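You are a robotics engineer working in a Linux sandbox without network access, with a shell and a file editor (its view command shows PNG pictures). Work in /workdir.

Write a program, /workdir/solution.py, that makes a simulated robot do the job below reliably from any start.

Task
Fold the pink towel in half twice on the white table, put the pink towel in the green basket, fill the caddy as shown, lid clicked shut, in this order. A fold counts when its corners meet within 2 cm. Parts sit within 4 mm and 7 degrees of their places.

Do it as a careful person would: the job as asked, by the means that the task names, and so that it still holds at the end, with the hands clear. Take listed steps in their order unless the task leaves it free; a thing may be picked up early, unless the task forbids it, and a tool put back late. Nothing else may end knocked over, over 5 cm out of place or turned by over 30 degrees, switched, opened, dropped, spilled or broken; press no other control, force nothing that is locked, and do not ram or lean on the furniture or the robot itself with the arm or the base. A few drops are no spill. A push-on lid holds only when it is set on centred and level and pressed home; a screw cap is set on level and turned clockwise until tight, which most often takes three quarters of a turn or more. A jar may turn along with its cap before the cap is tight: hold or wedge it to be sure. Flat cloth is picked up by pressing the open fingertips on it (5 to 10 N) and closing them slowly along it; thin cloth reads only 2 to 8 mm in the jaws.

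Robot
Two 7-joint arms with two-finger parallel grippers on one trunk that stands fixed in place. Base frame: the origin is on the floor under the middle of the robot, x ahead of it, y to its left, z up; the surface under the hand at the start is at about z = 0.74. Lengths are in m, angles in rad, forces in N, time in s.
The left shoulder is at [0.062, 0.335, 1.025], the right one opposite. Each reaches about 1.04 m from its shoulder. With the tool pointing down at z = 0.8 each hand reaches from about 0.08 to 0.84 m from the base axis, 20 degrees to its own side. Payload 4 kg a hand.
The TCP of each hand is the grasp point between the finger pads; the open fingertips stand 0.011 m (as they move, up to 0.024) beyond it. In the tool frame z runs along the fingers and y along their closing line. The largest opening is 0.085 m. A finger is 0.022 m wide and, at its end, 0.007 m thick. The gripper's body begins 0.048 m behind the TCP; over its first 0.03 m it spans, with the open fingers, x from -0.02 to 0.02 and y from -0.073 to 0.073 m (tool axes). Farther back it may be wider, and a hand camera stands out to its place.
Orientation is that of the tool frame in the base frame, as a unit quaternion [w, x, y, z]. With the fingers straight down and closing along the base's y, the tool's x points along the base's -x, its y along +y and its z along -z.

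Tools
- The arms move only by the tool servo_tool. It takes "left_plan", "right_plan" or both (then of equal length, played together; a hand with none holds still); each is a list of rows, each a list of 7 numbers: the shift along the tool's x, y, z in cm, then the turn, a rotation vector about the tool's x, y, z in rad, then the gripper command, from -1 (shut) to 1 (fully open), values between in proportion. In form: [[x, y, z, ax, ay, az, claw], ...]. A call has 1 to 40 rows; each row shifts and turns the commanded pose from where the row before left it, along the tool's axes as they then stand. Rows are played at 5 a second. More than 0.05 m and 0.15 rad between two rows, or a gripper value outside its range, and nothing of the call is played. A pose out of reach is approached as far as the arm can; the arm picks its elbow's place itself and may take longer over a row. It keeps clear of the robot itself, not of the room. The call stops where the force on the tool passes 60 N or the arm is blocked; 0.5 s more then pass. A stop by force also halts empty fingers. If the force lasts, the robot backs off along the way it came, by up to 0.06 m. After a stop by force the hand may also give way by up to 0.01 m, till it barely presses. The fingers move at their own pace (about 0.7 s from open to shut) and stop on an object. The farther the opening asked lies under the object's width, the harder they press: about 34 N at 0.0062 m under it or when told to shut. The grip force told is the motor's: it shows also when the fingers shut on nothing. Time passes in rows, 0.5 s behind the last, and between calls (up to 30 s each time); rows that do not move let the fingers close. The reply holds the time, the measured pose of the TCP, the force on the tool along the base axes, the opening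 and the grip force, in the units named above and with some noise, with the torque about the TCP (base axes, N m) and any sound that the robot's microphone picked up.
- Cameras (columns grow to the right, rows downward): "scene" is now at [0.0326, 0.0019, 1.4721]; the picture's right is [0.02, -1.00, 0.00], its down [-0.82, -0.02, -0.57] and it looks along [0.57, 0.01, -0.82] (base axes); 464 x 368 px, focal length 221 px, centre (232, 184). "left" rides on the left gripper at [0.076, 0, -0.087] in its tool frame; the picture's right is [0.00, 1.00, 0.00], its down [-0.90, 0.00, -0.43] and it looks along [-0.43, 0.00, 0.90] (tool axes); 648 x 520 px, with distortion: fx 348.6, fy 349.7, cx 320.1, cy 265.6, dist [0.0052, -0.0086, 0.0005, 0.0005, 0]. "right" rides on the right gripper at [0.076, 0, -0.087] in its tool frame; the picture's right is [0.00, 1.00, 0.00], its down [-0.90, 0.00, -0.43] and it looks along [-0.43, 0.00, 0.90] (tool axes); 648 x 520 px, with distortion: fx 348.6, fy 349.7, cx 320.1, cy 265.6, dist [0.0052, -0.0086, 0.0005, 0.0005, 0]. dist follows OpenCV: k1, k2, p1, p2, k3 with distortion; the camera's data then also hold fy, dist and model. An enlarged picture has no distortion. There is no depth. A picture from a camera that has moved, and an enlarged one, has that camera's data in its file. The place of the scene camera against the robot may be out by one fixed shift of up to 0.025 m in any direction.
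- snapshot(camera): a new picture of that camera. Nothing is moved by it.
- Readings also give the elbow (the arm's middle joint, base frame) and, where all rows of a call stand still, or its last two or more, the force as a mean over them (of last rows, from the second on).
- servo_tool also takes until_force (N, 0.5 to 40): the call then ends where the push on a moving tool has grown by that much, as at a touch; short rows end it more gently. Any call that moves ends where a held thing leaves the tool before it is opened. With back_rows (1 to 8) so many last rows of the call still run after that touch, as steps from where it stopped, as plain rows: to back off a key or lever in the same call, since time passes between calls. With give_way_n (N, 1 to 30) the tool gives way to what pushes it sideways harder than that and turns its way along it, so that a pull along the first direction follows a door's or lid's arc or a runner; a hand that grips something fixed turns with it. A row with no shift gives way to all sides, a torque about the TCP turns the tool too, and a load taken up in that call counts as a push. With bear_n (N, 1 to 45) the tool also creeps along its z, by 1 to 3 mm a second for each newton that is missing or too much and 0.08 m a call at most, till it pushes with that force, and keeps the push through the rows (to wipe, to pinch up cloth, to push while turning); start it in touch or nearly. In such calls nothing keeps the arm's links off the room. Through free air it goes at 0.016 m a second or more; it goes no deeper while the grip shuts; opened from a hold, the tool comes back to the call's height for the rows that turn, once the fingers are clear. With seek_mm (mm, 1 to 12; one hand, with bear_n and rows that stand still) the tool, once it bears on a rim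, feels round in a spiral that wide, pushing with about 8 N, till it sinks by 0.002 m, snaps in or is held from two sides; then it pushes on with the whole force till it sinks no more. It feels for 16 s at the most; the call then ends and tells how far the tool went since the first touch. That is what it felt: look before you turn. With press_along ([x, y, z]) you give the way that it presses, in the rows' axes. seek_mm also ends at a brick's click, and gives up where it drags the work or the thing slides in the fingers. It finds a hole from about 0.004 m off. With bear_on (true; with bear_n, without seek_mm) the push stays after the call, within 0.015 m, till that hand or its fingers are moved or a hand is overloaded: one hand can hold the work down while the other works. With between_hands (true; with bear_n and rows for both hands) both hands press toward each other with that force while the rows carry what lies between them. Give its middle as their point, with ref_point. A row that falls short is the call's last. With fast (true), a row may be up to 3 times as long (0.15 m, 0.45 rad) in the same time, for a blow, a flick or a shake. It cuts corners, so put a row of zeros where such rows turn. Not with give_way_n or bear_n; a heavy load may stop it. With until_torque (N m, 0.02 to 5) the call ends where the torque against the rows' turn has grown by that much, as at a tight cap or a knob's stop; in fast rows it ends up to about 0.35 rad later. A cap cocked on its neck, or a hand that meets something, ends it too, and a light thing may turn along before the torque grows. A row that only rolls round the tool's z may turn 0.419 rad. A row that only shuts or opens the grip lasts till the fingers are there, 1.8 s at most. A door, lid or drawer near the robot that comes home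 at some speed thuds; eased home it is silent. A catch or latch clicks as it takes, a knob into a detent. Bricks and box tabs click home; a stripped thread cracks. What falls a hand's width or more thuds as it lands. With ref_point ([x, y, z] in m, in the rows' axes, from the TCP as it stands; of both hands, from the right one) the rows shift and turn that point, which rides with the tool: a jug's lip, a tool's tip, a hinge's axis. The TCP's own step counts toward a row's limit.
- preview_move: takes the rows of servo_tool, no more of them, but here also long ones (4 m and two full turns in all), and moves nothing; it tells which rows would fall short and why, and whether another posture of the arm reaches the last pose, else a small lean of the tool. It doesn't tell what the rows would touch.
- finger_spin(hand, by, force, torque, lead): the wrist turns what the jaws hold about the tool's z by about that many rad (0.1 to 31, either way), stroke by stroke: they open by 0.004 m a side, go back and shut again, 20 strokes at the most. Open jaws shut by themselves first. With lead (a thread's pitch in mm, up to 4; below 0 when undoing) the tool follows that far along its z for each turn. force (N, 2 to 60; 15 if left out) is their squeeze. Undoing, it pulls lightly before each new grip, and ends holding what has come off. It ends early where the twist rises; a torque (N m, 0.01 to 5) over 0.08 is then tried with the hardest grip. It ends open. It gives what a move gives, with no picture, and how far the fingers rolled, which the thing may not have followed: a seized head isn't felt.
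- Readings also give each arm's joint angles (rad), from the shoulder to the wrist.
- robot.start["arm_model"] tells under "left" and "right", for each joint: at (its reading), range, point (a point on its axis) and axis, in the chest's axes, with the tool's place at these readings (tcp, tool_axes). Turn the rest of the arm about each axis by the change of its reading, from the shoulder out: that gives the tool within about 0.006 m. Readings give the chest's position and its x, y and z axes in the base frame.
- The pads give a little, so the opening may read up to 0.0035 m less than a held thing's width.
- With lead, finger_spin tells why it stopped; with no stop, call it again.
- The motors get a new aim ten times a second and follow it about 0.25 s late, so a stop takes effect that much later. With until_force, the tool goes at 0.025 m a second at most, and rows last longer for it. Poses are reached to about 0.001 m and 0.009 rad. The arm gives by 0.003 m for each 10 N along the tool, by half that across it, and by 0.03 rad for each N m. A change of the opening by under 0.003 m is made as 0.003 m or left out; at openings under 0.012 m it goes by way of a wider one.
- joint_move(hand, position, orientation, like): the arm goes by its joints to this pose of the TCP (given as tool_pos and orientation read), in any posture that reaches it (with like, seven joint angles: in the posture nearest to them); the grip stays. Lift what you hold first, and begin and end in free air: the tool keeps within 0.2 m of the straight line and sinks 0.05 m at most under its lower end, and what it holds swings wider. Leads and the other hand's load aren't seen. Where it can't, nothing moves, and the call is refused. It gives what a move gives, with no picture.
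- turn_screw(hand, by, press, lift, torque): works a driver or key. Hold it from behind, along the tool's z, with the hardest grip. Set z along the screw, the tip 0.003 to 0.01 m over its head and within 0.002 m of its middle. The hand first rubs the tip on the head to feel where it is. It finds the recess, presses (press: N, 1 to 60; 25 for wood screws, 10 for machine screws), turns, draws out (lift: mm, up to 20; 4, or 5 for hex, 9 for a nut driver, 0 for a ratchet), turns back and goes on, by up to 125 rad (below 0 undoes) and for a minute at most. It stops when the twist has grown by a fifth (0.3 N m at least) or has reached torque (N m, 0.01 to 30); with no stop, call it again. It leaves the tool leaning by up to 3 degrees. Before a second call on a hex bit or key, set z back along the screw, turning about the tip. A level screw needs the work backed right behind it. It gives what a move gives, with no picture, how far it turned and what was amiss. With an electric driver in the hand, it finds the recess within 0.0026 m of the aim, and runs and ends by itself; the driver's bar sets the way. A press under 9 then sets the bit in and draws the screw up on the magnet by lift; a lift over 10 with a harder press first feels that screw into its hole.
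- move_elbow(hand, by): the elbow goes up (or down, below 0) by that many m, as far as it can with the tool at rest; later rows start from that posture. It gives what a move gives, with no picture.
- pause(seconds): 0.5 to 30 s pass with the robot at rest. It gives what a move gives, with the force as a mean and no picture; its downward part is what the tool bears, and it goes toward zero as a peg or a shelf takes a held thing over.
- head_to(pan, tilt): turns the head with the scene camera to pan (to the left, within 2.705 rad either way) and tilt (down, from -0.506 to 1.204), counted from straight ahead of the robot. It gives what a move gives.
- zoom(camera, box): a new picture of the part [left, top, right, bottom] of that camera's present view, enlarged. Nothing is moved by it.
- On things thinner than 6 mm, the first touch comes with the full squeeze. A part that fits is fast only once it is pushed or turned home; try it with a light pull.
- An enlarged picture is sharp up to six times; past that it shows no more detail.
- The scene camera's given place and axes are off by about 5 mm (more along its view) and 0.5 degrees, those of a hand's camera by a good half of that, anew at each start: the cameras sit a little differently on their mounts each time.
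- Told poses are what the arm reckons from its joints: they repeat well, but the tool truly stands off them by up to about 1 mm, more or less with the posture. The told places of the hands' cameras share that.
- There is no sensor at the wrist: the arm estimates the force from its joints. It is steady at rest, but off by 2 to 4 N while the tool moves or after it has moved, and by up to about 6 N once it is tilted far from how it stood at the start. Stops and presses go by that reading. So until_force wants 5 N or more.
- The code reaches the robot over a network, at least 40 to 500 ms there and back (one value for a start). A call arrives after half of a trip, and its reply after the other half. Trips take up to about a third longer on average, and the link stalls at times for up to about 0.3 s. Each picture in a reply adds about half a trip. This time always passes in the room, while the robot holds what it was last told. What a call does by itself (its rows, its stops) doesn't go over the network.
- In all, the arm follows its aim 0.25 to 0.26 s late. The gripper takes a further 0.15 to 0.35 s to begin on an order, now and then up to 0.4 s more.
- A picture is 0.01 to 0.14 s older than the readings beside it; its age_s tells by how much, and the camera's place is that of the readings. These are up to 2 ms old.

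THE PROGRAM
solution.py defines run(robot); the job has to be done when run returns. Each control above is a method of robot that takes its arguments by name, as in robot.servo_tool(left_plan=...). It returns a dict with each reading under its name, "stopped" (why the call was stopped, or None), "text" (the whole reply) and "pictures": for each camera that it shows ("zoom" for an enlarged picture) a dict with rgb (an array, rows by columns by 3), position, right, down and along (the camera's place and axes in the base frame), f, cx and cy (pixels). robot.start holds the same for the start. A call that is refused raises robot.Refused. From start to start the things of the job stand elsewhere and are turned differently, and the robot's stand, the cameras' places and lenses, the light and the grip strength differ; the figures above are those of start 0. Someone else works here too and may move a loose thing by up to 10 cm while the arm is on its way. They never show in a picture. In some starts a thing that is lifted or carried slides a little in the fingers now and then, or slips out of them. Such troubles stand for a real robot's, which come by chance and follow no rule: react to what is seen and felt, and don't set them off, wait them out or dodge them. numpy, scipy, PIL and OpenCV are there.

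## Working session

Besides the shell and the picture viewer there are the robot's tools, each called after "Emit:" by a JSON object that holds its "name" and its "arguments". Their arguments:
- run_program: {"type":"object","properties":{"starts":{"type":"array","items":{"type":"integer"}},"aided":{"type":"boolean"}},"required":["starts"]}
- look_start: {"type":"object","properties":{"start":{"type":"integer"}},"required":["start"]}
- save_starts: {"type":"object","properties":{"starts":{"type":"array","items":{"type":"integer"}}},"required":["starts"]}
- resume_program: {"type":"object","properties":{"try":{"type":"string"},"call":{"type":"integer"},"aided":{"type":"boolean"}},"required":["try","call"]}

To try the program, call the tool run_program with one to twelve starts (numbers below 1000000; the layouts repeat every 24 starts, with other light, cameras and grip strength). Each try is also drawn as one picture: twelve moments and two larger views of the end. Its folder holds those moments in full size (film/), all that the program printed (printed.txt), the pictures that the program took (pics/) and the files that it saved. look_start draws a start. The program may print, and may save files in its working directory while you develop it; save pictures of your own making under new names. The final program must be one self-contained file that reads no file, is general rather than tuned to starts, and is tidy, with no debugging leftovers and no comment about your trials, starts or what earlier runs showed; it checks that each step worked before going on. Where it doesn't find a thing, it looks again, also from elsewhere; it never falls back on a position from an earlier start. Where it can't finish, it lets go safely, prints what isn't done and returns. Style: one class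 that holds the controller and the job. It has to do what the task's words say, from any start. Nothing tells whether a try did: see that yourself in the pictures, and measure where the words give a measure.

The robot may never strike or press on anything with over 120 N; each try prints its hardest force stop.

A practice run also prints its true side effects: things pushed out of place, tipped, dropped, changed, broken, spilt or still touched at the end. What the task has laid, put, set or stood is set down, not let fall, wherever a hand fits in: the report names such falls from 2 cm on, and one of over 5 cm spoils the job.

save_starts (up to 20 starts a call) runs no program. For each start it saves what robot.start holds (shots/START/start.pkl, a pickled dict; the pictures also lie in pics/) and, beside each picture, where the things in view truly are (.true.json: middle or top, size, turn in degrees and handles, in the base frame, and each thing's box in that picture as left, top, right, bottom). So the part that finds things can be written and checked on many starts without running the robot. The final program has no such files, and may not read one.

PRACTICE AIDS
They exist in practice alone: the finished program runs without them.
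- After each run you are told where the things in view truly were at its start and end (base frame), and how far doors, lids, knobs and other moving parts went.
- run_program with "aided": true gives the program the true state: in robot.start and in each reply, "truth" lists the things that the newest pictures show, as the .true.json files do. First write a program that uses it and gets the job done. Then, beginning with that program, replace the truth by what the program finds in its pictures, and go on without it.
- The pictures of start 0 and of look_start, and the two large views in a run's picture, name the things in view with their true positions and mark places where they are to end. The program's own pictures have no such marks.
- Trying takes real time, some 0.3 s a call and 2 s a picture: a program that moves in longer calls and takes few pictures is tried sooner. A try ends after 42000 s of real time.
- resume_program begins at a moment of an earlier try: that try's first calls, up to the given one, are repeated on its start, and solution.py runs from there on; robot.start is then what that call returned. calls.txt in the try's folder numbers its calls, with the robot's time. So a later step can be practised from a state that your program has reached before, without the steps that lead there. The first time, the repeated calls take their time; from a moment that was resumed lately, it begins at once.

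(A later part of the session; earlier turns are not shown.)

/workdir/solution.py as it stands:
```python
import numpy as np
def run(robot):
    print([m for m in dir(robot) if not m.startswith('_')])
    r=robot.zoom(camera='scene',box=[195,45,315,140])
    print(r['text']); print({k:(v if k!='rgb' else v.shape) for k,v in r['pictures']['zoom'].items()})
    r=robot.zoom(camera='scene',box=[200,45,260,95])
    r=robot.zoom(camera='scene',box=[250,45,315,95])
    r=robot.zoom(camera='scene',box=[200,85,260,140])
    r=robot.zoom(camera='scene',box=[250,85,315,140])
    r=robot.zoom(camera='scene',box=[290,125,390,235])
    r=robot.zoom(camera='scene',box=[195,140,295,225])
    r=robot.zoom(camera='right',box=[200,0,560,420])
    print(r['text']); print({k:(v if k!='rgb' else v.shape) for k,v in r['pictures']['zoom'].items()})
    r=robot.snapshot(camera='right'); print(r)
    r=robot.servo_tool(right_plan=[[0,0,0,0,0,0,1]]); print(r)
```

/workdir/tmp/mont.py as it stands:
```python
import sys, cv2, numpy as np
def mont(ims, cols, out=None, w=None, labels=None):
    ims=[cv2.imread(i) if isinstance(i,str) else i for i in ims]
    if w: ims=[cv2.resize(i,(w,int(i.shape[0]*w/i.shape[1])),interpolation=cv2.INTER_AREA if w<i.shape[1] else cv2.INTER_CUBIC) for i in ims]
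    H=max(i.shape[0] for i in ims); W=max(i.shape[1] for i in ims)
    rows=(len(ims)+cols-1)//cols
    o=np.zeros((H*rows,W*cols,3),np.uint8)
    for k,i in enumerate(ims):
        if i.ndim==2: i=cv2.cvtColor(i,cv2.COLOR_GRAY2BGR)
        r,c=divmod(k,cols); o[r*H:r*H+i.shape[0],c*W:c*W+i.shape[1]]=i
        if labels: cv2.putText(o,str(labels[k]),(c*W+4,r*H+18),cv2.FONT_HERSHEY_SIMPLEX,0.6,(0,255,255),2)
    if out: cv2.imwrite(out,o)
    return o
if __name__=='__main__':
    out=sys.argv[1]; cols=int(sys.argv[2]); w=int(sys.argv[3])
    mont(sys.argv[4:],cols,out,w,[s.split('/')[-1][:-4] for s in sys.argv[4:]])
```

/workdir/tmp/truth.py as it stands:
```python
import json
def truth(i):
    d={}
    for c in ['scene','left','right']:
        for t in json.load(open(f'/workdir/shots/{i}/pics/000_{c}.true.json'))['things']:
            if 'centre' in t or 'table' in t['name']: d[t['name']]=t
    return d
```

View /workdir/runs/003_start1/film.png

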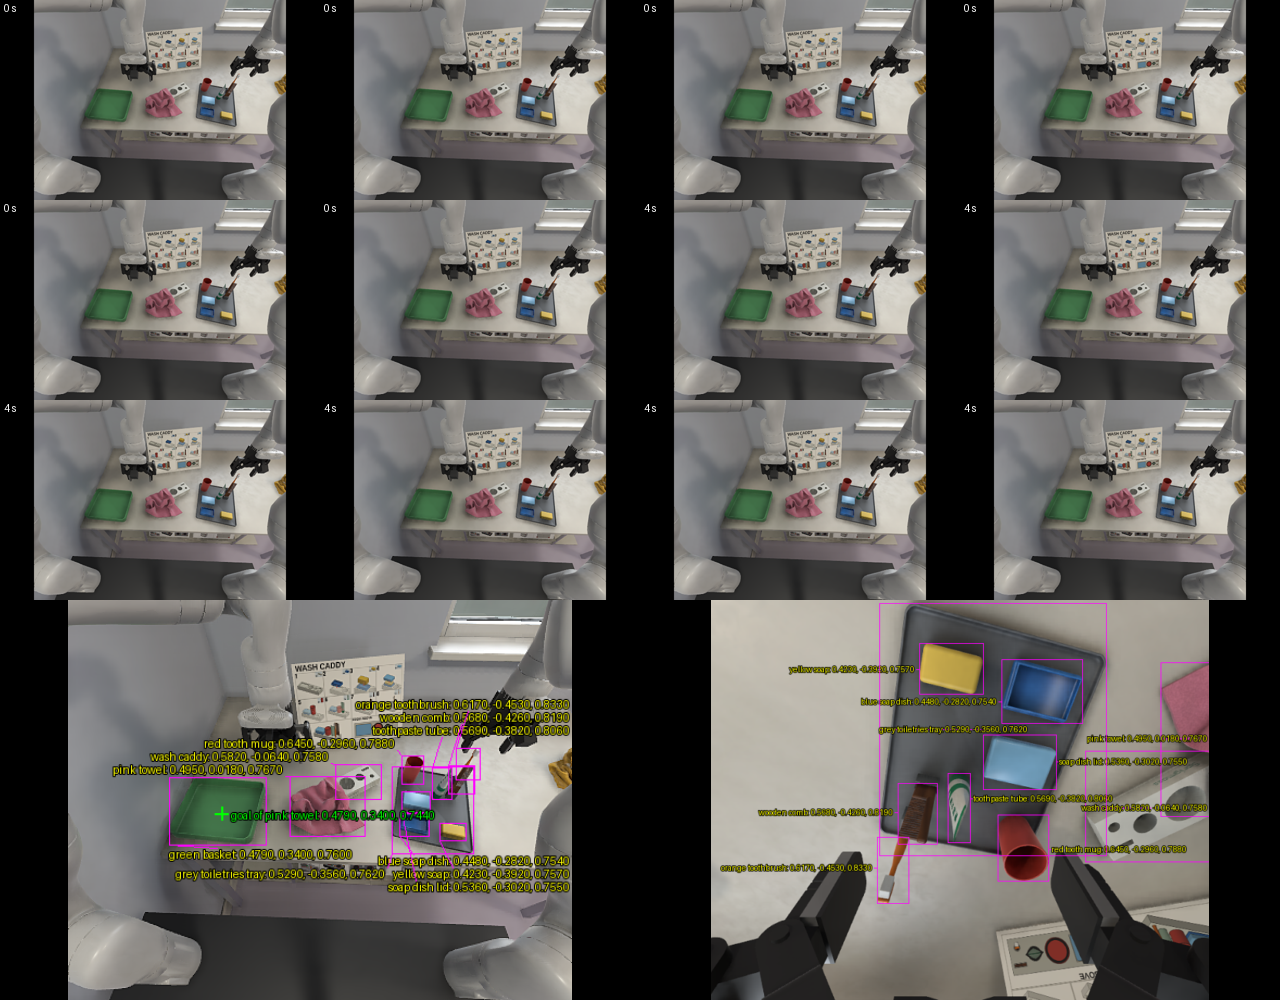

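```bash
cd /workdir; P=runs/003_start1/pics; python3 tmp/mont.py tmp/a.png 2 900 $P/002_zoom.png $P/003_zoom.png $P/004_zoom.png $P/005_zoom.png; python3 tmp/mont.py tmp/b.png 3 640 $P/006_zoom.png $P/007_zoom.png $P/008_zoom.png
```

```text
(no output)
```

View /workdir/tmp/a.png

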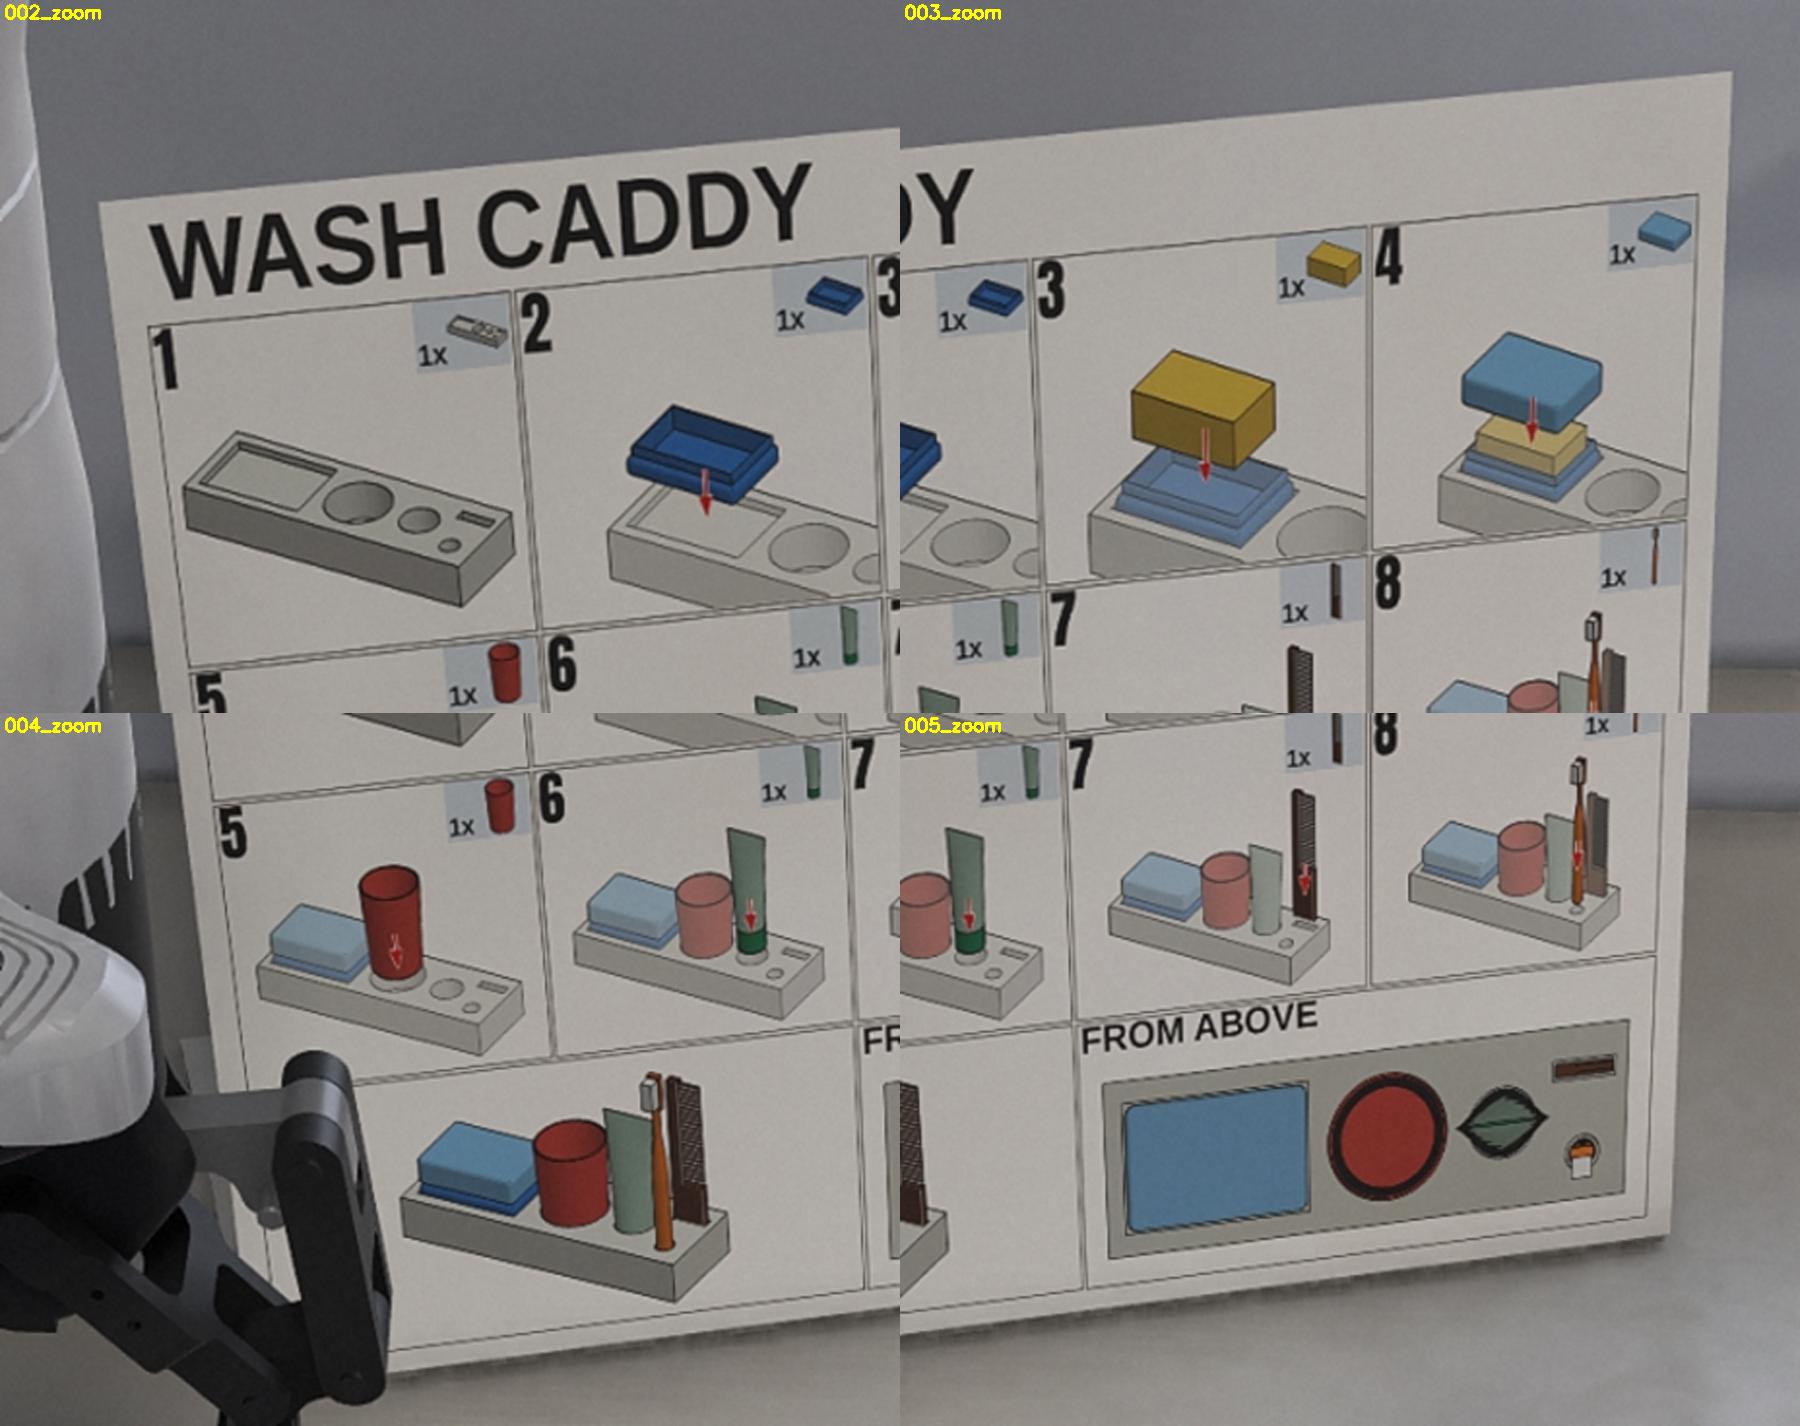

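View /workdir/tmp/b.png

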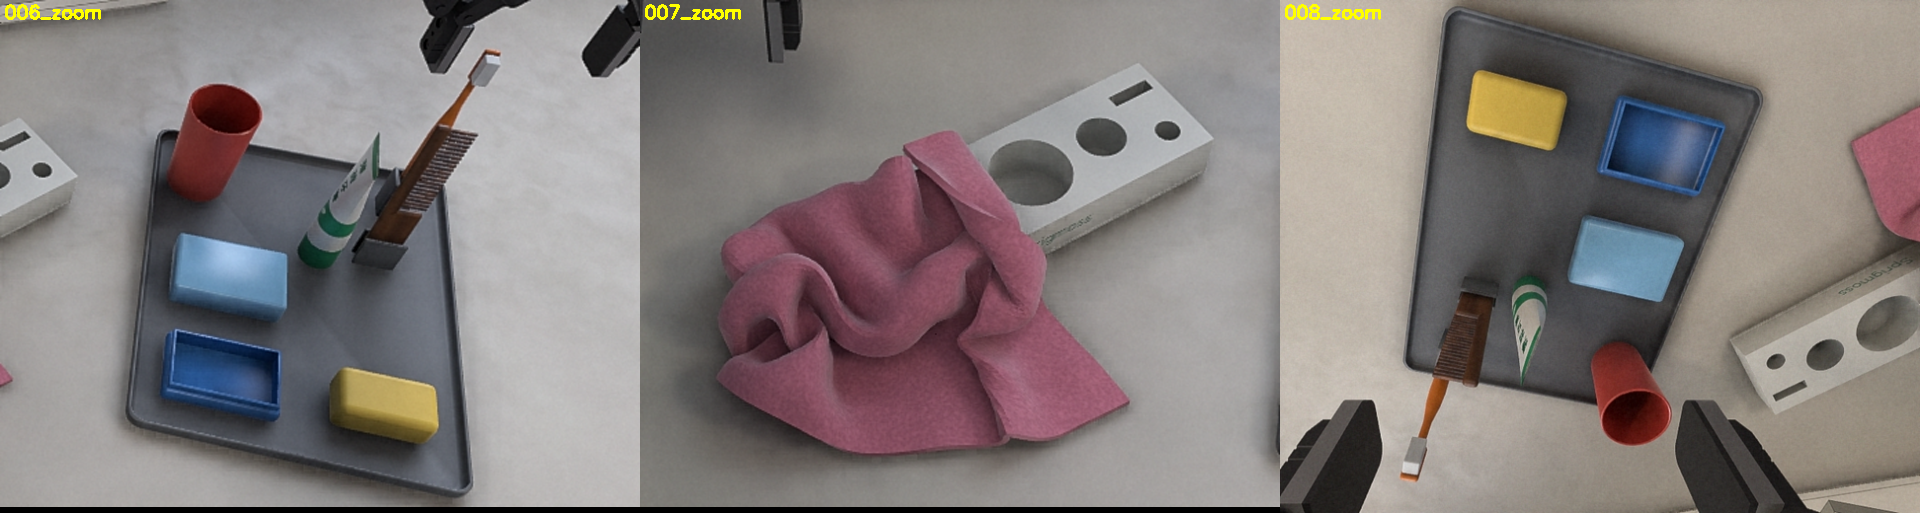

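```bash
cd /workdir; mkdir -p dev
cat > dev/lib.py <<'E'
import math, time
import numpy as np, cv2
from scipy.spatial.transform import Rotation as Rot
HANDS=('left','right')
def unit(v):
    v=np.asarray(v,float); return v/np.linalg.norm(v)
def rz(a): return Rot.from_rotvec([0,0,a]).as_matrix()
DOWN=np.diag([-1.,1.,-1.])
def down(yaw=0.,pitch=0.,roll=0.):
    return rz(yaw)@DOWN@Rot.from_rotvec([0,pitch,0]).as_matrix()@Rot.from_rotvec([roll,0,0]).as_matrix()
def claw(w): return float(np.clip(w/0.085*2-1,-1,1))
class Base:
    def __init__(s,robot):
        s.robot=robot; s.r=dict(robot.start); s.grip={h:(1. if s.r[h+'_opening']>0.08 else -1. if s.r[h+'_gripper_force']>5 else claw(s.r[h+'_opening'])) for h in HANDS}; s.t0=time.time()
    def call(s,name,**k):
        r=getattr(s.robot,name)(**k); s.r.update(r); return r
    def pose(s,h):
        w,x,y,z=s.r[h+'_orientation']
        return np.array(s.r[h+'_tool_pos']),Rot.from_quat([x,y,z,w]).as_matrix()
    def path(s,goals,step=0.04,turn=0.12,n=None,**k):
        """goals: hand -> list of (p,R,grip); None keeps"""
        rows={h:[] for h in goals}; cur={h:s.pose(h)+(s.grip[h],) for h in goals}
        for i in range(len(next(iter(goals.values())))):
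            seg={}; m=1
            for h in goals:
                p,R,g=goals[h][i]; p0,R0,g0=cur[h]
                p=p0 if p is None else np.array(p,float); R=R0 if R is None else R; g=g0 if g is None else g
                w=Rot.from_matrix(R0.T@R).as_rotvec()
                m=max(m,math.ceil(np.linalg.norm(p-p0)/step),math.ceil(np.linalg.norm(w)/turn))
                seg[h]=(p,R,g,w)
            m=max(m,n or 1)
            for h in goals:
                p,R,g,w=seg[h]; p0,R0,g0=cur[h]
                for j in range(m):
                    Rj=R0@Rot.from_rotvec(w*j/m).as_matrix()
                    rows[h].append([*(Rj.T@(p-p0)/m*100),*(w/m),g0+(g-g0)*(j+1)/m])
                cur[h]=(p,R,g)
        N=len(next(iter(rows.values())))
        for a in range(0,N,40):
            r=s.call('servo_tool',**{h+'_plan':[[float(v) for v in q] for q in rows[h][a:a+40]] for h in rows},**k)
            for h in rows: s.grip[h]=rows[h][min(a+40,N)-1][6]
            if r['stopped']: print('STOPPED',r['stopped']); break
        return r
    def go(s,h,p=None,R=None,g=None,**k): return s.path({h:[(p,R,g)]},**k)
    def go2(s,l,r,**k): return s.path({'left':[l],'right':[r]},**k)
    def show(s,tag,h):
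        r=s.r; print(tag,h,'t',r['time'],'real %.0f'%(time.time()-s.t0),r[h+'_tool_pos'],r[h+'_orientation'],'F',r[h+'_force'],'open',r[h+'_opening'],r[h+'_gripper_force'],{k:v for k,v in r.items() if 'sound' in k})
    def snap(s,c): return s.call('snapshot',camera=c)['pictures'][c]
    def zoom(s,c,box): return s.call('zoom',camera=c,box=[float(b) for b in box])['pictures']['zoom']
    def T(s,name):
        for t in s.r['truth']:
            if t['name']==name and ('centre' in t or 'table' in name): return t
E
cat > dev/mk.sh <<'E'
#!/bin/bash
cd /workdir; cat dev/lib.py "$@" > solution.py; python3 -m py_compile solution.py
E
chmod +x dev/mk.sh
cat > dev/e1.py <<'E'
def run(robot):
    s=Base(robot)
    C=np.array(s.T('pink towel')['own_corners']); print(C)
    mid=np.array(s.T('pink towel')['centre'])
    for i in range(3):
        s.go('right'); s.show('still','right')
    P={}
    for h,c in (('left',C[1]),('right',C[2])):
        d=unit((mid-c)[:2]); P[h]=c[:2]+0.02*d
    R={'left':down(0),'right':down(0)}
    g=claw(0.04)
    s.go2(([*P['left'],0.9],R['left'],g),([*P['right'],0.9],R['right'],g))
    for h in HANDS: s.show('above',h)
    s.snap('left'); s.snap('right')
    s.go2(([*P['left'],0.785],None,g),([*P['right'],0.785],None,g))
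    for h in HANDS:
        s.show('low',h)
        r=s.go(h,[*P[h],0.745],step=0.004,until_force=6); s.show('touch',h)
        print(r['text'])
        r=s.go(h,g=-1,n=8,bear_n=7); s.show('closed',h)
        print(r['text'])
        s.snap(h)
    s.go2(([*P['left'],0.85],None,None),([*P['right'],0.85],None,None),step=0.02)
    s.snap('scene')
    for h in HANDS: s.show('up',h)
    y=(P['left'][1]+P['right'][1])/2
    s.go2(([0.42,y+0.11,1.12],None,None),([0.42,y-0.11,1.12],None,None),step=0.02)
    for w in (0.11,0.125,0.135,0.145):
        s.go2(([0.42,y+w,1.12],None,None),([0.42,y-w,1.12],None,None),step=0.02)
        for h in HANDS: s.show('w %.3f'%w,h)
        s.snap('scene'); print(s.T('pink towel'))
    s.snap('left'); s.snap('right')
E
dev/mk.sh dev/e1.py
```

```text
(no output)
```

Emit:
{"name": "run_program", "arguments": {"starts": [19], "aided": true}}

```text
start 19: the program ran to its end; ended at 43 s after 26 calls; force stops 0; side effects: hand towel is still touched; picture: runs/004_start19/film.png
truly, at the start (base frame, m): pink towel middle [0.47, 0.057, 0.757], its own corners [[0.499, 0.067, 0.743], [0.405, 0.148, 0.744], [0.394, -0.081, 0.743], [0.578, -0.05, 0.752]], 44% lying open; white table top [0.73, -0.26, 0.74], turned -90.0 degrees; green basket top [0.451, 0.39, 0.744], turned -89.0 degrees; wash caddy middle [0.629, 0.034, 0.758], turned -96.0 degrees; blue soap dish middle [0.436, -0.233, 0.754], turned -103.0 degrees; yellow soap middle [0.412, -0.343, 0.757], turned -103.0 degrees; red tooth mug middle [0.645, -0.253, 0.788], turned -41.0 degrees; toothpaste tube middle [0.491, -0.387, 0.806], turned -52.0 degrees; wooden comb middle [0.556, -0.377, 0.819], turned -103.0 degrees; orange toothbrush middle [0.606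, -0.403, 0.833], turned -103.0 degrees; soap dish lid middle [0.533, -0.273, 0.755], turned 32.0 degrees; grey toiletries tray middle [0.517, -0.307, 0.762], turned -103.0 degrees; green basket middle [0.451, 0.39, 0.76], turned -89.0 degrees
truly, at the end (base frame, m): pink towel middle [0.442, 0.184, 0.95], its own corners [[0.439, 0.174, 0.919], [0.405, 0.188, 1.084], [0.41, 0.282, 0.884], [0.436, 0.153, 0.753]], 15% lying open; white table top [0.73, -0.26, 0.74], turned -90.0 degrees; green basket top [0.451, 0.39, 0.744], turned -89.0 degrees; wash caddy middle [0.629, 0.034, 0.758], turned -96.0 degrees; blue soap dish middle [0.436, -0.233, 0.754], turned -103.0 degrees; yellow soap middle [0.412, -0.343, 0.757], turned -103.0 degrees; red tooth mug middle [0.645, -0.253, 0.788], turned -41.0 degrees; toothpaste tube middle [0.491, -0.387, 0.806], turned -52.0 degrees; wooden comb middle [0.556, -0.377, 0.819], turned -103.0 degrees; orange toothbrush middle [0.606, -0.403, 0.833], turned -103.0 degrees; soap dish lid middle [0.533, -0.273, 0.755], turned 32.0 degrees; green basket middle [0.451, 0.39, 0.76], turned -89.0 degrees; grey toiletries tray middle [0.517, -0.307, 0.762], turned -103.0 degrees
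: [0.07, 0.934]
up left t 32.0 real 282 [0.4163, 0.132, 0.8491] [0.003, 0.003, 1.0, -0.001] F [2.6, 1.1, 0.5] open 0.0064 16.2 {}
up right t 32.0 real 282 [0.403, -0.0648, 0.8462] [0.0, 0.001, 1.0, 0.0] F [0.0, 0.9, 0.2] open 0.0028 6.5 {}
w 0.110 left t 37.8 real 333 [0.4202, 0.1444, 1.1201] [0.003, 0.004, 1.0, 0.0] F [1.5, 2.1, -2.0] open 0.0064 16.4 {}
w 0.110 right t 37.8 real 333 [0.4203, -0.0759, 1.1195] [0.0, 0.001, 1.0, 0.0] F [0.5, -0.1, -0.6] open 0.0028 5.9 {}
{'name': 'pink towel', 'centre': [0.441, 0.071, 0.995], 'corners': [[0.399, -0.069, 1.087], [0.422, -0.075, 1.079], [0.471, 0.175, 0.917], [0.402, 0.163, 0.94]], 'top_z': 1.113, 'own_corners': [[0.4, 0.159, 0.925], [0.406, 0.153, 1.085], [0.407, -0.076, 1.097], [0.401, -0.054, 0.856]], 'lies_open': 0.24}
STOPPED stopped in row 1 (right hand): the held thing left the tool; the commanded pose is now the measured one
w 0.125 left t 39.2 real 350 [0.4199, 0.1596, 1.1204] [0.003, 0.004, 1.0, 0.0] F [1.3, 0.1, -2.0] open 0.0064 16.4 {}
w 0.125 right t 39.2 real 350 [0.4196, -0.0906, 1.1207] [0.0, 0.0, 1.0, 0.0] F [0.4, 0.9, -0.3] open 0.0 1.6 {}
{'name': 'pink towel', 'centre': [0.443, 0.141, 0.953], 'corners': [[0.376, 0.258, 0.884], [0.413, 0.053, 0.772], [0.497, 0.071, 0.862], [0.376, 0.258, 0.884]], 'top_z': 1.113, 'own_corners': [[0.436, 0.113, 0.928], [0.405, 0.169, 1.085], [0.376, 0.258, 0.884], [0.413, 0.053, 0.772]], 'lies_open': 0.18}
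w 0.135 left t 40.5 real 363 [0.4198, 0.1694, 1.1203] [0.003, 0.004, 1.0, -0.001] F [1.3, -1.1, -2.2] open 0.0064 16.4 {}
w 0.135 right t 40.5 real 363 [0.42, -0.1007, 1.1194] [0.0, 0.0, 1.0, 0.0] F [0.1, 0.2, -0.7] open 0.0 34.2 {}
{'name': 'pink towel', 'centre': [0.439, 0.156, 0.953], 'corners': [[0.366, 0.216, 0.869], [0.404, 0.057, 0.82], [0.457, 0.076, 0.765], [0.484, 0.25, 0.911]], 'top_z': 1.113, 'own_corners': [[0.417, 0.19, 0.921], [0.405, 0.179, 1.084], [0.366, 0.216, 0.869], [0.457, 0.076, 0.765]], 'lies_open': 0.2}
w 0.145 left t 41.8 real 377 [0.4194, 0.1787, 1.1198] [0.003, 0.004, 1.0, -0.001] F [1.0, 0.3, -1.3] open 0.0064 16.4 {}
w 0.145 right t 41.8 real 377 [0.4195, -0.1112, 1.1208] [0.0, 0.0, 1.0, 0.001] F [0.0, 0.1, 0.3] open 0.0 34.1 {}
{'name': 'pink towel', 'centre': [0.441, 0.192, 0.951], 'corners': [[0.36, 0.172, 0.823], [0.505, 0.183, 0.933], [0.534, 0.23, 0.899], [0.418, 0.267, 0.878]], 'top_z': 1.113, 'own_corners': [[0.441, 0.174, 0.919], [0.405, 0.188, 1.084], [0.432, 0.27, 0.883], [0.435, 0.188, 0.754]], 'lies_open': 0.14}
```

```bash
cd /workdir; D=$(ls -d runs/* | tail -1); echo $D; grep -v -E "^(chest|head|left_joint|right_joint|left_elbow|right_elbow)" $D/printed.txt | cut -c1-400; ls $D/pics
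```

```text
runs/004_start19
[[ 0.499  0.067  0.743]
 [ 0.405  0.148  0.744]
 [ 0.394 -0.081  0.743]
 [ 0.578 -0.05   0.752]]
still right t 1.4 real 2 [0.5346, -0.3245, 1.0049] [0.0, 0.0, 1.0, 0.0] F [0.0, 0.1, 0.1] open 0.0852 0.1 {}
still right t 2.3 real 4 [0.5346, -0.3245, 1.0049] [0.0, 0.0, 1.0, 0.0] F [0.1, 0.0, 0.1] open 0.0852 0.1 {}
still right t 3.2 real 6 [0.5346, -0.3245, 1.0049] [0.0, 0.0, 1.0, 0.0] F [0.1, 0.2, 0.1] open 0.0852 0.1 {}
above left t 6.3 real 11 [0.4167, 0.1318, 0.9006] [0.0, -0.001, 1.0, 0.002] F [0.0, -0.2, 1.7] open 0.04 0.1 {}
above right t 6.3 real 11 [0.403, -0.0636, 0.9003] [0.001, 0.001, 1.0, 0.0] F [0.1, 1.1, -0.4] open 0.0404 0.1 {}
low left t 8.3 real 19 [0.4163, 0.131, 0.7852] [0.0, -0.001, 1.0, 0.002] F [1.1, 0.9, 0.2] open 0.04 0.1 {}
STOPPED stopped in row 7 (left hand): the force on the tool changed by as much as was asked; the commanded pose now lies on the row's line, as far along as the tool got
touch left t 10.4 real 33 [0.4172, 0.1314, 0.7696] [0.001, -0.001, 1.0, 0.002] F [1.2, 1.9, 3.4] open 0.04 0.3 {}
time: 10.4
left_tool_pos: [0.4172, 0.1314, 0.7696]
left_orientation: [0.001, -0.001, 1.0, 0.002]
left_force: [1.2, 1.9, 3.4]
left_wrist_torque: [-0.24, 0.0, 0.09]
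left_opening: 0.04
left_gripper_force: 0.3
right_tool_pos: [0.4034, -0.064, 0.7857]
right_orientation: [0.001, 0.001, 1.0, 0.0]
right_force: [0.9, 0.5, -0.5]
right_wrist_torque: [0.03, 0.36, -0.08]
right_opening: 0.0404
right_gripper_force: 0.1
left joints allow a turn about the tool's z of: [1.571, -6.283]
stopped in row 7 (left hand): the force on the tool changed by as much as was asked; the commanded pose now lies on the row's line, as far along as the tool got
closed left t 19.1 real 124 [0.4174, 0.131, 0.7699] [0.003, 0.003, 1.0, -0.001] F [0.9, -0.4, 6.6] open 0.0072 18.6 {}
time: 19.1
left_tool_pos: [0.4174, 0.131, 0.7699]
left_orientation: [0.003, 0.003, 1.0, -0.001]
left_force: [0.9, -0.4, 6.6]
left_mean force: [0.84, -0.16, 6.82]
left_wrist_torque: [-0.02, 0.07, -0.01]
left_opening: 0.0072
left_gripper_force: 18.6
right_tool_pos: [0.4034, -0.0641, 0.7857]
right_orientation: [0.001, 0.001, 1.0, 0.0]
right_force: [1.0, 0.4, -0.5]
right_mean force: [0.99, 0.59, -0.49]
right_wrist_torque: [0.07, 0.37, -0.08]
right_opening: 0.0404
right_gripper_force: 0.1
left joints allow a turn about the tool's z of: [1.571, -6.283]
low right t 19.1 real 128 [0.4034, -0.0641, 0.7857] [0.001, 0.001, 1.0, 0.0] F [1.0, 0.4, -0.5] open 0.0404 0.1 {}
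STOPPED stopped in row 8 (right hand): the force on the tool changed by as much as was asked; the commanded pose now lies on the row's line, as far along as the tool got
touch right t 21.8 real 157 [0.4039, -0.0633, 0.7659] [0.001, 0.0, 1.0, 0.001] F [0.4, -0.3, 2.2] open 0.0404 0.0 {}
time: 21.8
left_tool_pos: [0.4177, 0.1308, 0.7705]
left_orientation: [0.004, 0.003, 1.0, -0.001]
left_force: [1.0, 0.2, 2.5]
left_wrist_torque: [-0.13, 0.01, 0.01]
left_opening: 0.0068
left_gripper_force: 18.2
right_tool_pos: [0.4039, -0.0633, 0.7659]
right_orientation: [0.001, 0.0, 1.0, 0.001]
right_force: [0.4, -0.3, 2.2]
right_wrist_torque: [0.03, 0.37, -0.05]
right_opening: 0.0404
right_gripper_force: 0.0
right joints allow a turn about the tool's z of: [6.283, -1.571]
stopped in row 8 (right hand): the force on the tool changed by as much as was asked; the commanded pose now lies on the row's line, as far along as the tool got
closed right t 29.7 real 251 [0.4047, -0.0617, 0.7673] [0.002, 0.0, 1.0, 0.003] F [0.8, 1.4, 7.4] open 0.0028 6.7 {}
time: 29.7
left_tool_pos: [0.4177, 0.1308, 0.7706]
left_orientation: [0.004, 0.003, 1.0, -0.001]
left_force: [1.2, 0.2, 2.3]
left_mean force: [1.11, 0.09, 2.41]
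left_wrist_torque: [-0.14, 0.02, 0.01]
left_opening: 0.0068
left_gripper_force: 17.2
right_tool_pos: [0.4047, -0.0617, 0.7673]
right_orientation: [0.002, 0.0, 1.0, 0.003]
right_force: [0.8, 1.4, 7.4]
right_mean force: [0.75, 1.24, 7.2]
right_wrist_torque: [0.13, 0.15, 0.06]
right_opening: 0.0028
right_gripper_force: 6.7
right joints allow a turn about the tool's z of: [6.283, -1.571]
up left t 32.0 real 282 [0.4163, 0.132, 0.8491] [0.003, 0.003, 1.0, -0.001] F [2.6, 1.1, 0.5] open 0.0064 16.2 {}
up right t 32.0 real 282 [0.403, -0.0648, 0.8462] [0.0, 0.001, 1.0, 0.0] F [0.0, 0.9, 0.2] open 0.0028 6.5 {}
w 0.110 left t 37.8 real 333 [0.4202, 0.1444, 1.1201] [0.003, 0.004, 1.0, 0.0] F [1.5, 2.1, -2.0] open 0.0064 16.4 {}
w 0.110 right t 37.8 real 333 [0.4203, -0.0759, 1.1195] [0.0, 0.001, 1.0, 0.0] F [0.5, -0.1, -0.6] open 0.0028 5.9 {}
{'name': 'pink towel', 'centre': [0.441, 0.071, 0.995], 'corners': [[0.399, -0.069, 1.087], [0.422, -0.075, 1.079], [0.471, 0.175, 0.917], [0.402, 0.163, 0.94]], 'top_z': 1.113, 'own_corners': [[0.4, 0.159, 0.925], [0.406, 0.153, 1.085], [0.407, -0.076, 1.097], [0.401, -0.054, 0.856]], 'lies_open': 0.24}
STOPPED stopped in row 1 (right hand): the held thing left the tool; the commanded pose is now the measured one
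w 0.125 left t 39.2 real 350 [0.4199, 0.1596, 1.1204] [0.003, 0.004, 1.0, 0.0] F [1.3, 0.1, -2.0] open 0.0064 16.4 {}
w 0.125 right t 39.2 real 350 [0.4196, -0.0906, 1.1207] [0.0, 0.0, 1.0, 0.0] F [0.4, 0.9, -0.3] open 0.0 1.6 {}
{'name': 'pink towel', 'centre': [0.443, 0.141, 0.953], 'corners': [[0.376, 0.258, 0.884], [0.413, 0.053, 0.772], [0.497, 0.071, 0.862], [0.376, 0.258, 0.884]], 'top_z': 1.113, 'own_corners': [[0.436, 0.113, 0.928], [0.405, 0.169, 1.085], [0.376, 0.258, 0.884], [0.413, 0.053, 0.772]], 'lies_open': 0.18}
w 0.135 left t 40.5 real 363 [0.4198, 0.1694, 1.1203] [0.003, 0.004, 1.0, -0.001] F [1.3, -1.1, -2.2] open 0.0064 16.4 {}
w 0.135 right t 40.5 real 363 [0.42, -0.1007, 1.1194] [0.0, 0.0, 1.0, 0.0] F [0.1, 0.2, -0.7] open 0.0 34.2 {}
{'name': 'pink towel', 'centre': [0.439, 0.156, 0.953], 'corners': [[0.366, 0.216, 0.869], [0.404, 0.057, 0.82], [0.457, 0.076, 0.765], [0.484, 0.25, 0.911]], 'top_z': 1.113, 'own_corners': [[0.417, 0.19, 0.921], [0.405, 0.179, 1.084], [0.366, 0.216, 0.869], [0.457, 0.076, 0.765]], 'lies_open': 0.2}
w 0.145 left t 41.8 real 377 [0.4194, 0.1787, 1.1198] [0.003, 0.004, 1.0, -0.001] F [1.0, 0.3, -1.3] open 0.0064 16.4 {}
w 0.145 right t 41.8 real 377 [0.4195, -0.1112, 1.1208] [0.0, 0.0, 1.0, 0.001] F [0.0, 0.1, 0.3] open 0.0 34.1 {}
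{'name': 'pink towel', 'centre': [0.441, 0.192, 0.951], 'corners': [[0.36, 0.172, 0.823], [0.505, 0.183, 0.933], [0.534, 0.23, 0.899], [0.418, 0.267, 0.878]], 'top_z': 1.113, 'own_corners': [[0.441, 0.174, 0.919], [0.405, 0.188, 1.084], [0.432, 0.27, 0.883], [0.435, 0.188, 0.754]], 'lies_open': 0.14}
000_left.json
000_left.png
000_right.json
000_right.png
000_scene.json
000_scene.png
006_left.json
006_left.png
007_right.json
007_right.png
012_left.json
012_left.png
016_right.json
016_right.png
018_scene.json
018_scene.png
022_scene.json
022_scene.png
024_scene.json
024_scene.png
026_scene.json
026_scene.png
028_scene.json
028_scene.png
029_left.json
029_left.png
030_right.json
030_right.png
```

```bash
cd /workdir; P=runs/004_start19/pics; python3 tmp/mont.py tmp/a.png 3 600 $P/006_left.png $P/007_right.png $P/012_left.png $P/016_right.png $P/018_scene.png $P/022_scene.png $P/024_scene.png $P/028_scene.png $P/029_left.png; cat runs/004_start19/calls.txt | tr '\n' ';'
```

```text
1 1.4 s servo_tool;2 2.3 s servo_tool;3 3.2 s servo_tool;4 6.3 s servo_tool;5 6.5 s snapshot;6 6.9 s snapshot;7 8.3 s servo_tool;8 10.4 s servo_tool;9 19.1 s servo_tool;10 19.3 s snapshot;11 21.8 s servo_tool;12 29.7 s servo_tool;13 29.9 s snapshot;14 32.0 s servo_tool;15 32.5 s snapshot;16 36.8 s servo_tool;17 37.8 s servo_tool;18 38.0 s snapshot;19 39.2 s servo_tool;20 39.5 s snapshot;21 40.5 s servo_tool;22 40.7 s snapshot;23 41.8 s servo_tool;24 42.0 s snapshot;25 42.3 s snapshot;26 42.7 s snapshot;
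```

View /workdir/tmp/a.png

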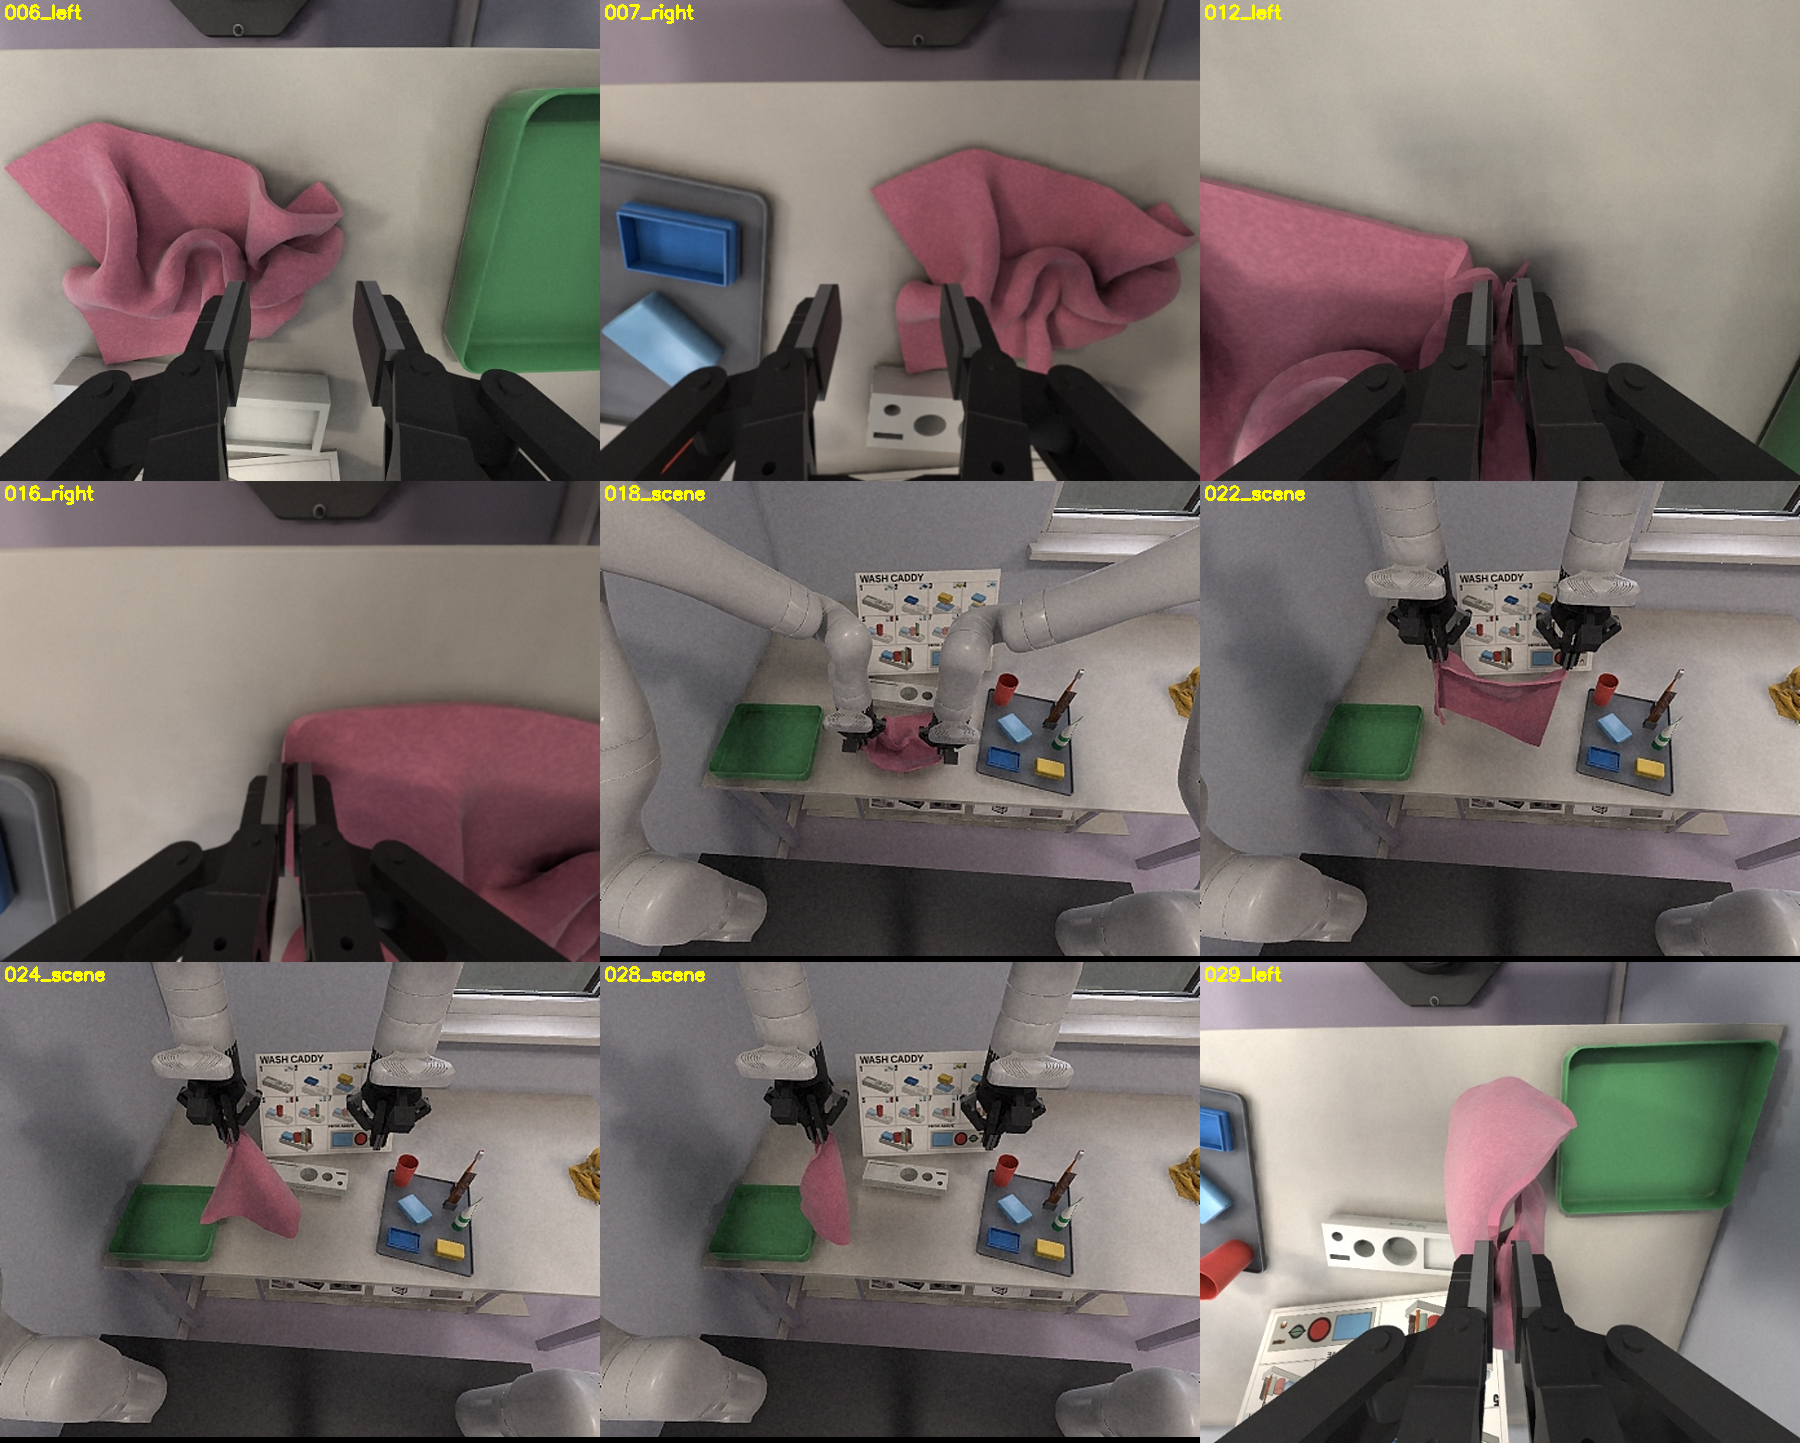

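```bash
cd /workdir
cat > dev/e2.py <<'E'
CAM=np.array([0.076,0,-0.087])
def look_from(s,h,target,dist,yaw,pitch=0.44):
    R=down(yaw,pitch); along=R@np.array([-0.43,0,0.903])
    s.go(h,np.array(target)-dist*along-R@CAM,R)
def run(robot):
    import pickle
    s=Base(robot); print('clock',time.time())
    c=s.T('wash caddy'); cp=np.array(c['centre']); cy=math.radians(c['yaw'])
    tr=np.array(s.T('grey toiletries tray')['centre'])
    s.go('left',[0.40,0.45,1.05])
    log=[]
    def shot(h,z=None):
        p=s.snap(h) if z is None else s.zoom(h,z)
        log.append((h,p,s.pose(h),s.r['truth']))
    look_from(s,'right',[tr[0],tr[1],0.74],0.40,0); shot('right'); shot('right',[160,60,480,330]); shot('right',[100,200,420,460])
    look_from(s,'right',[cp[0],cp[1],0.776],0.22,0); shot('right')
    y=(cy+math.pi/2)%math.pi-math.pi/2
    look_from(s,'right',[cp[0],cp[1],0.776],0.30,y,0.2); shot('right')
    s.go('right',[cp[0],cp[1],0.86],down(y)); shot('right')
    r=s.go('right',[cp[0],cp[1],0.768],step=0.01,until_force=12); s.show('low','right'); shot('right')
    s.go('right',g=-1); s.show('shut','right')
    s.go('right',[cp[0],cp[1],0.95]); s.call('pause',seconds=0.6); s.show('up','right'); print(s.r['right_mean force']); shot('right')
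    s.go('right',[0.5,tr[1],1.05],down(-1.57 if y<0 else 1.57))
    s.go('right',[0.5,tr[1]-0.3,1.05])
    s.go('right',[0.5,tr[1]-0.3,0.79])
    s.go('right',[0.5,tr[1]-0.3,0.76],step=0.005,until_force=6); s.show('down','right')
    s.go('right',g=1); s.go('right',[0.5,tr[1]-0.3,0.9])
    look_from(s,'right',[0.5,tr[1]-0.3,0.776],0.22,0); shot('right')
    s.snap('scene')
    pickle.dump(log,open('log.pkl','wb')); print('clock',time.time())
E
dev/mk.sh dev/e2.py
```

```text
(no output)
```

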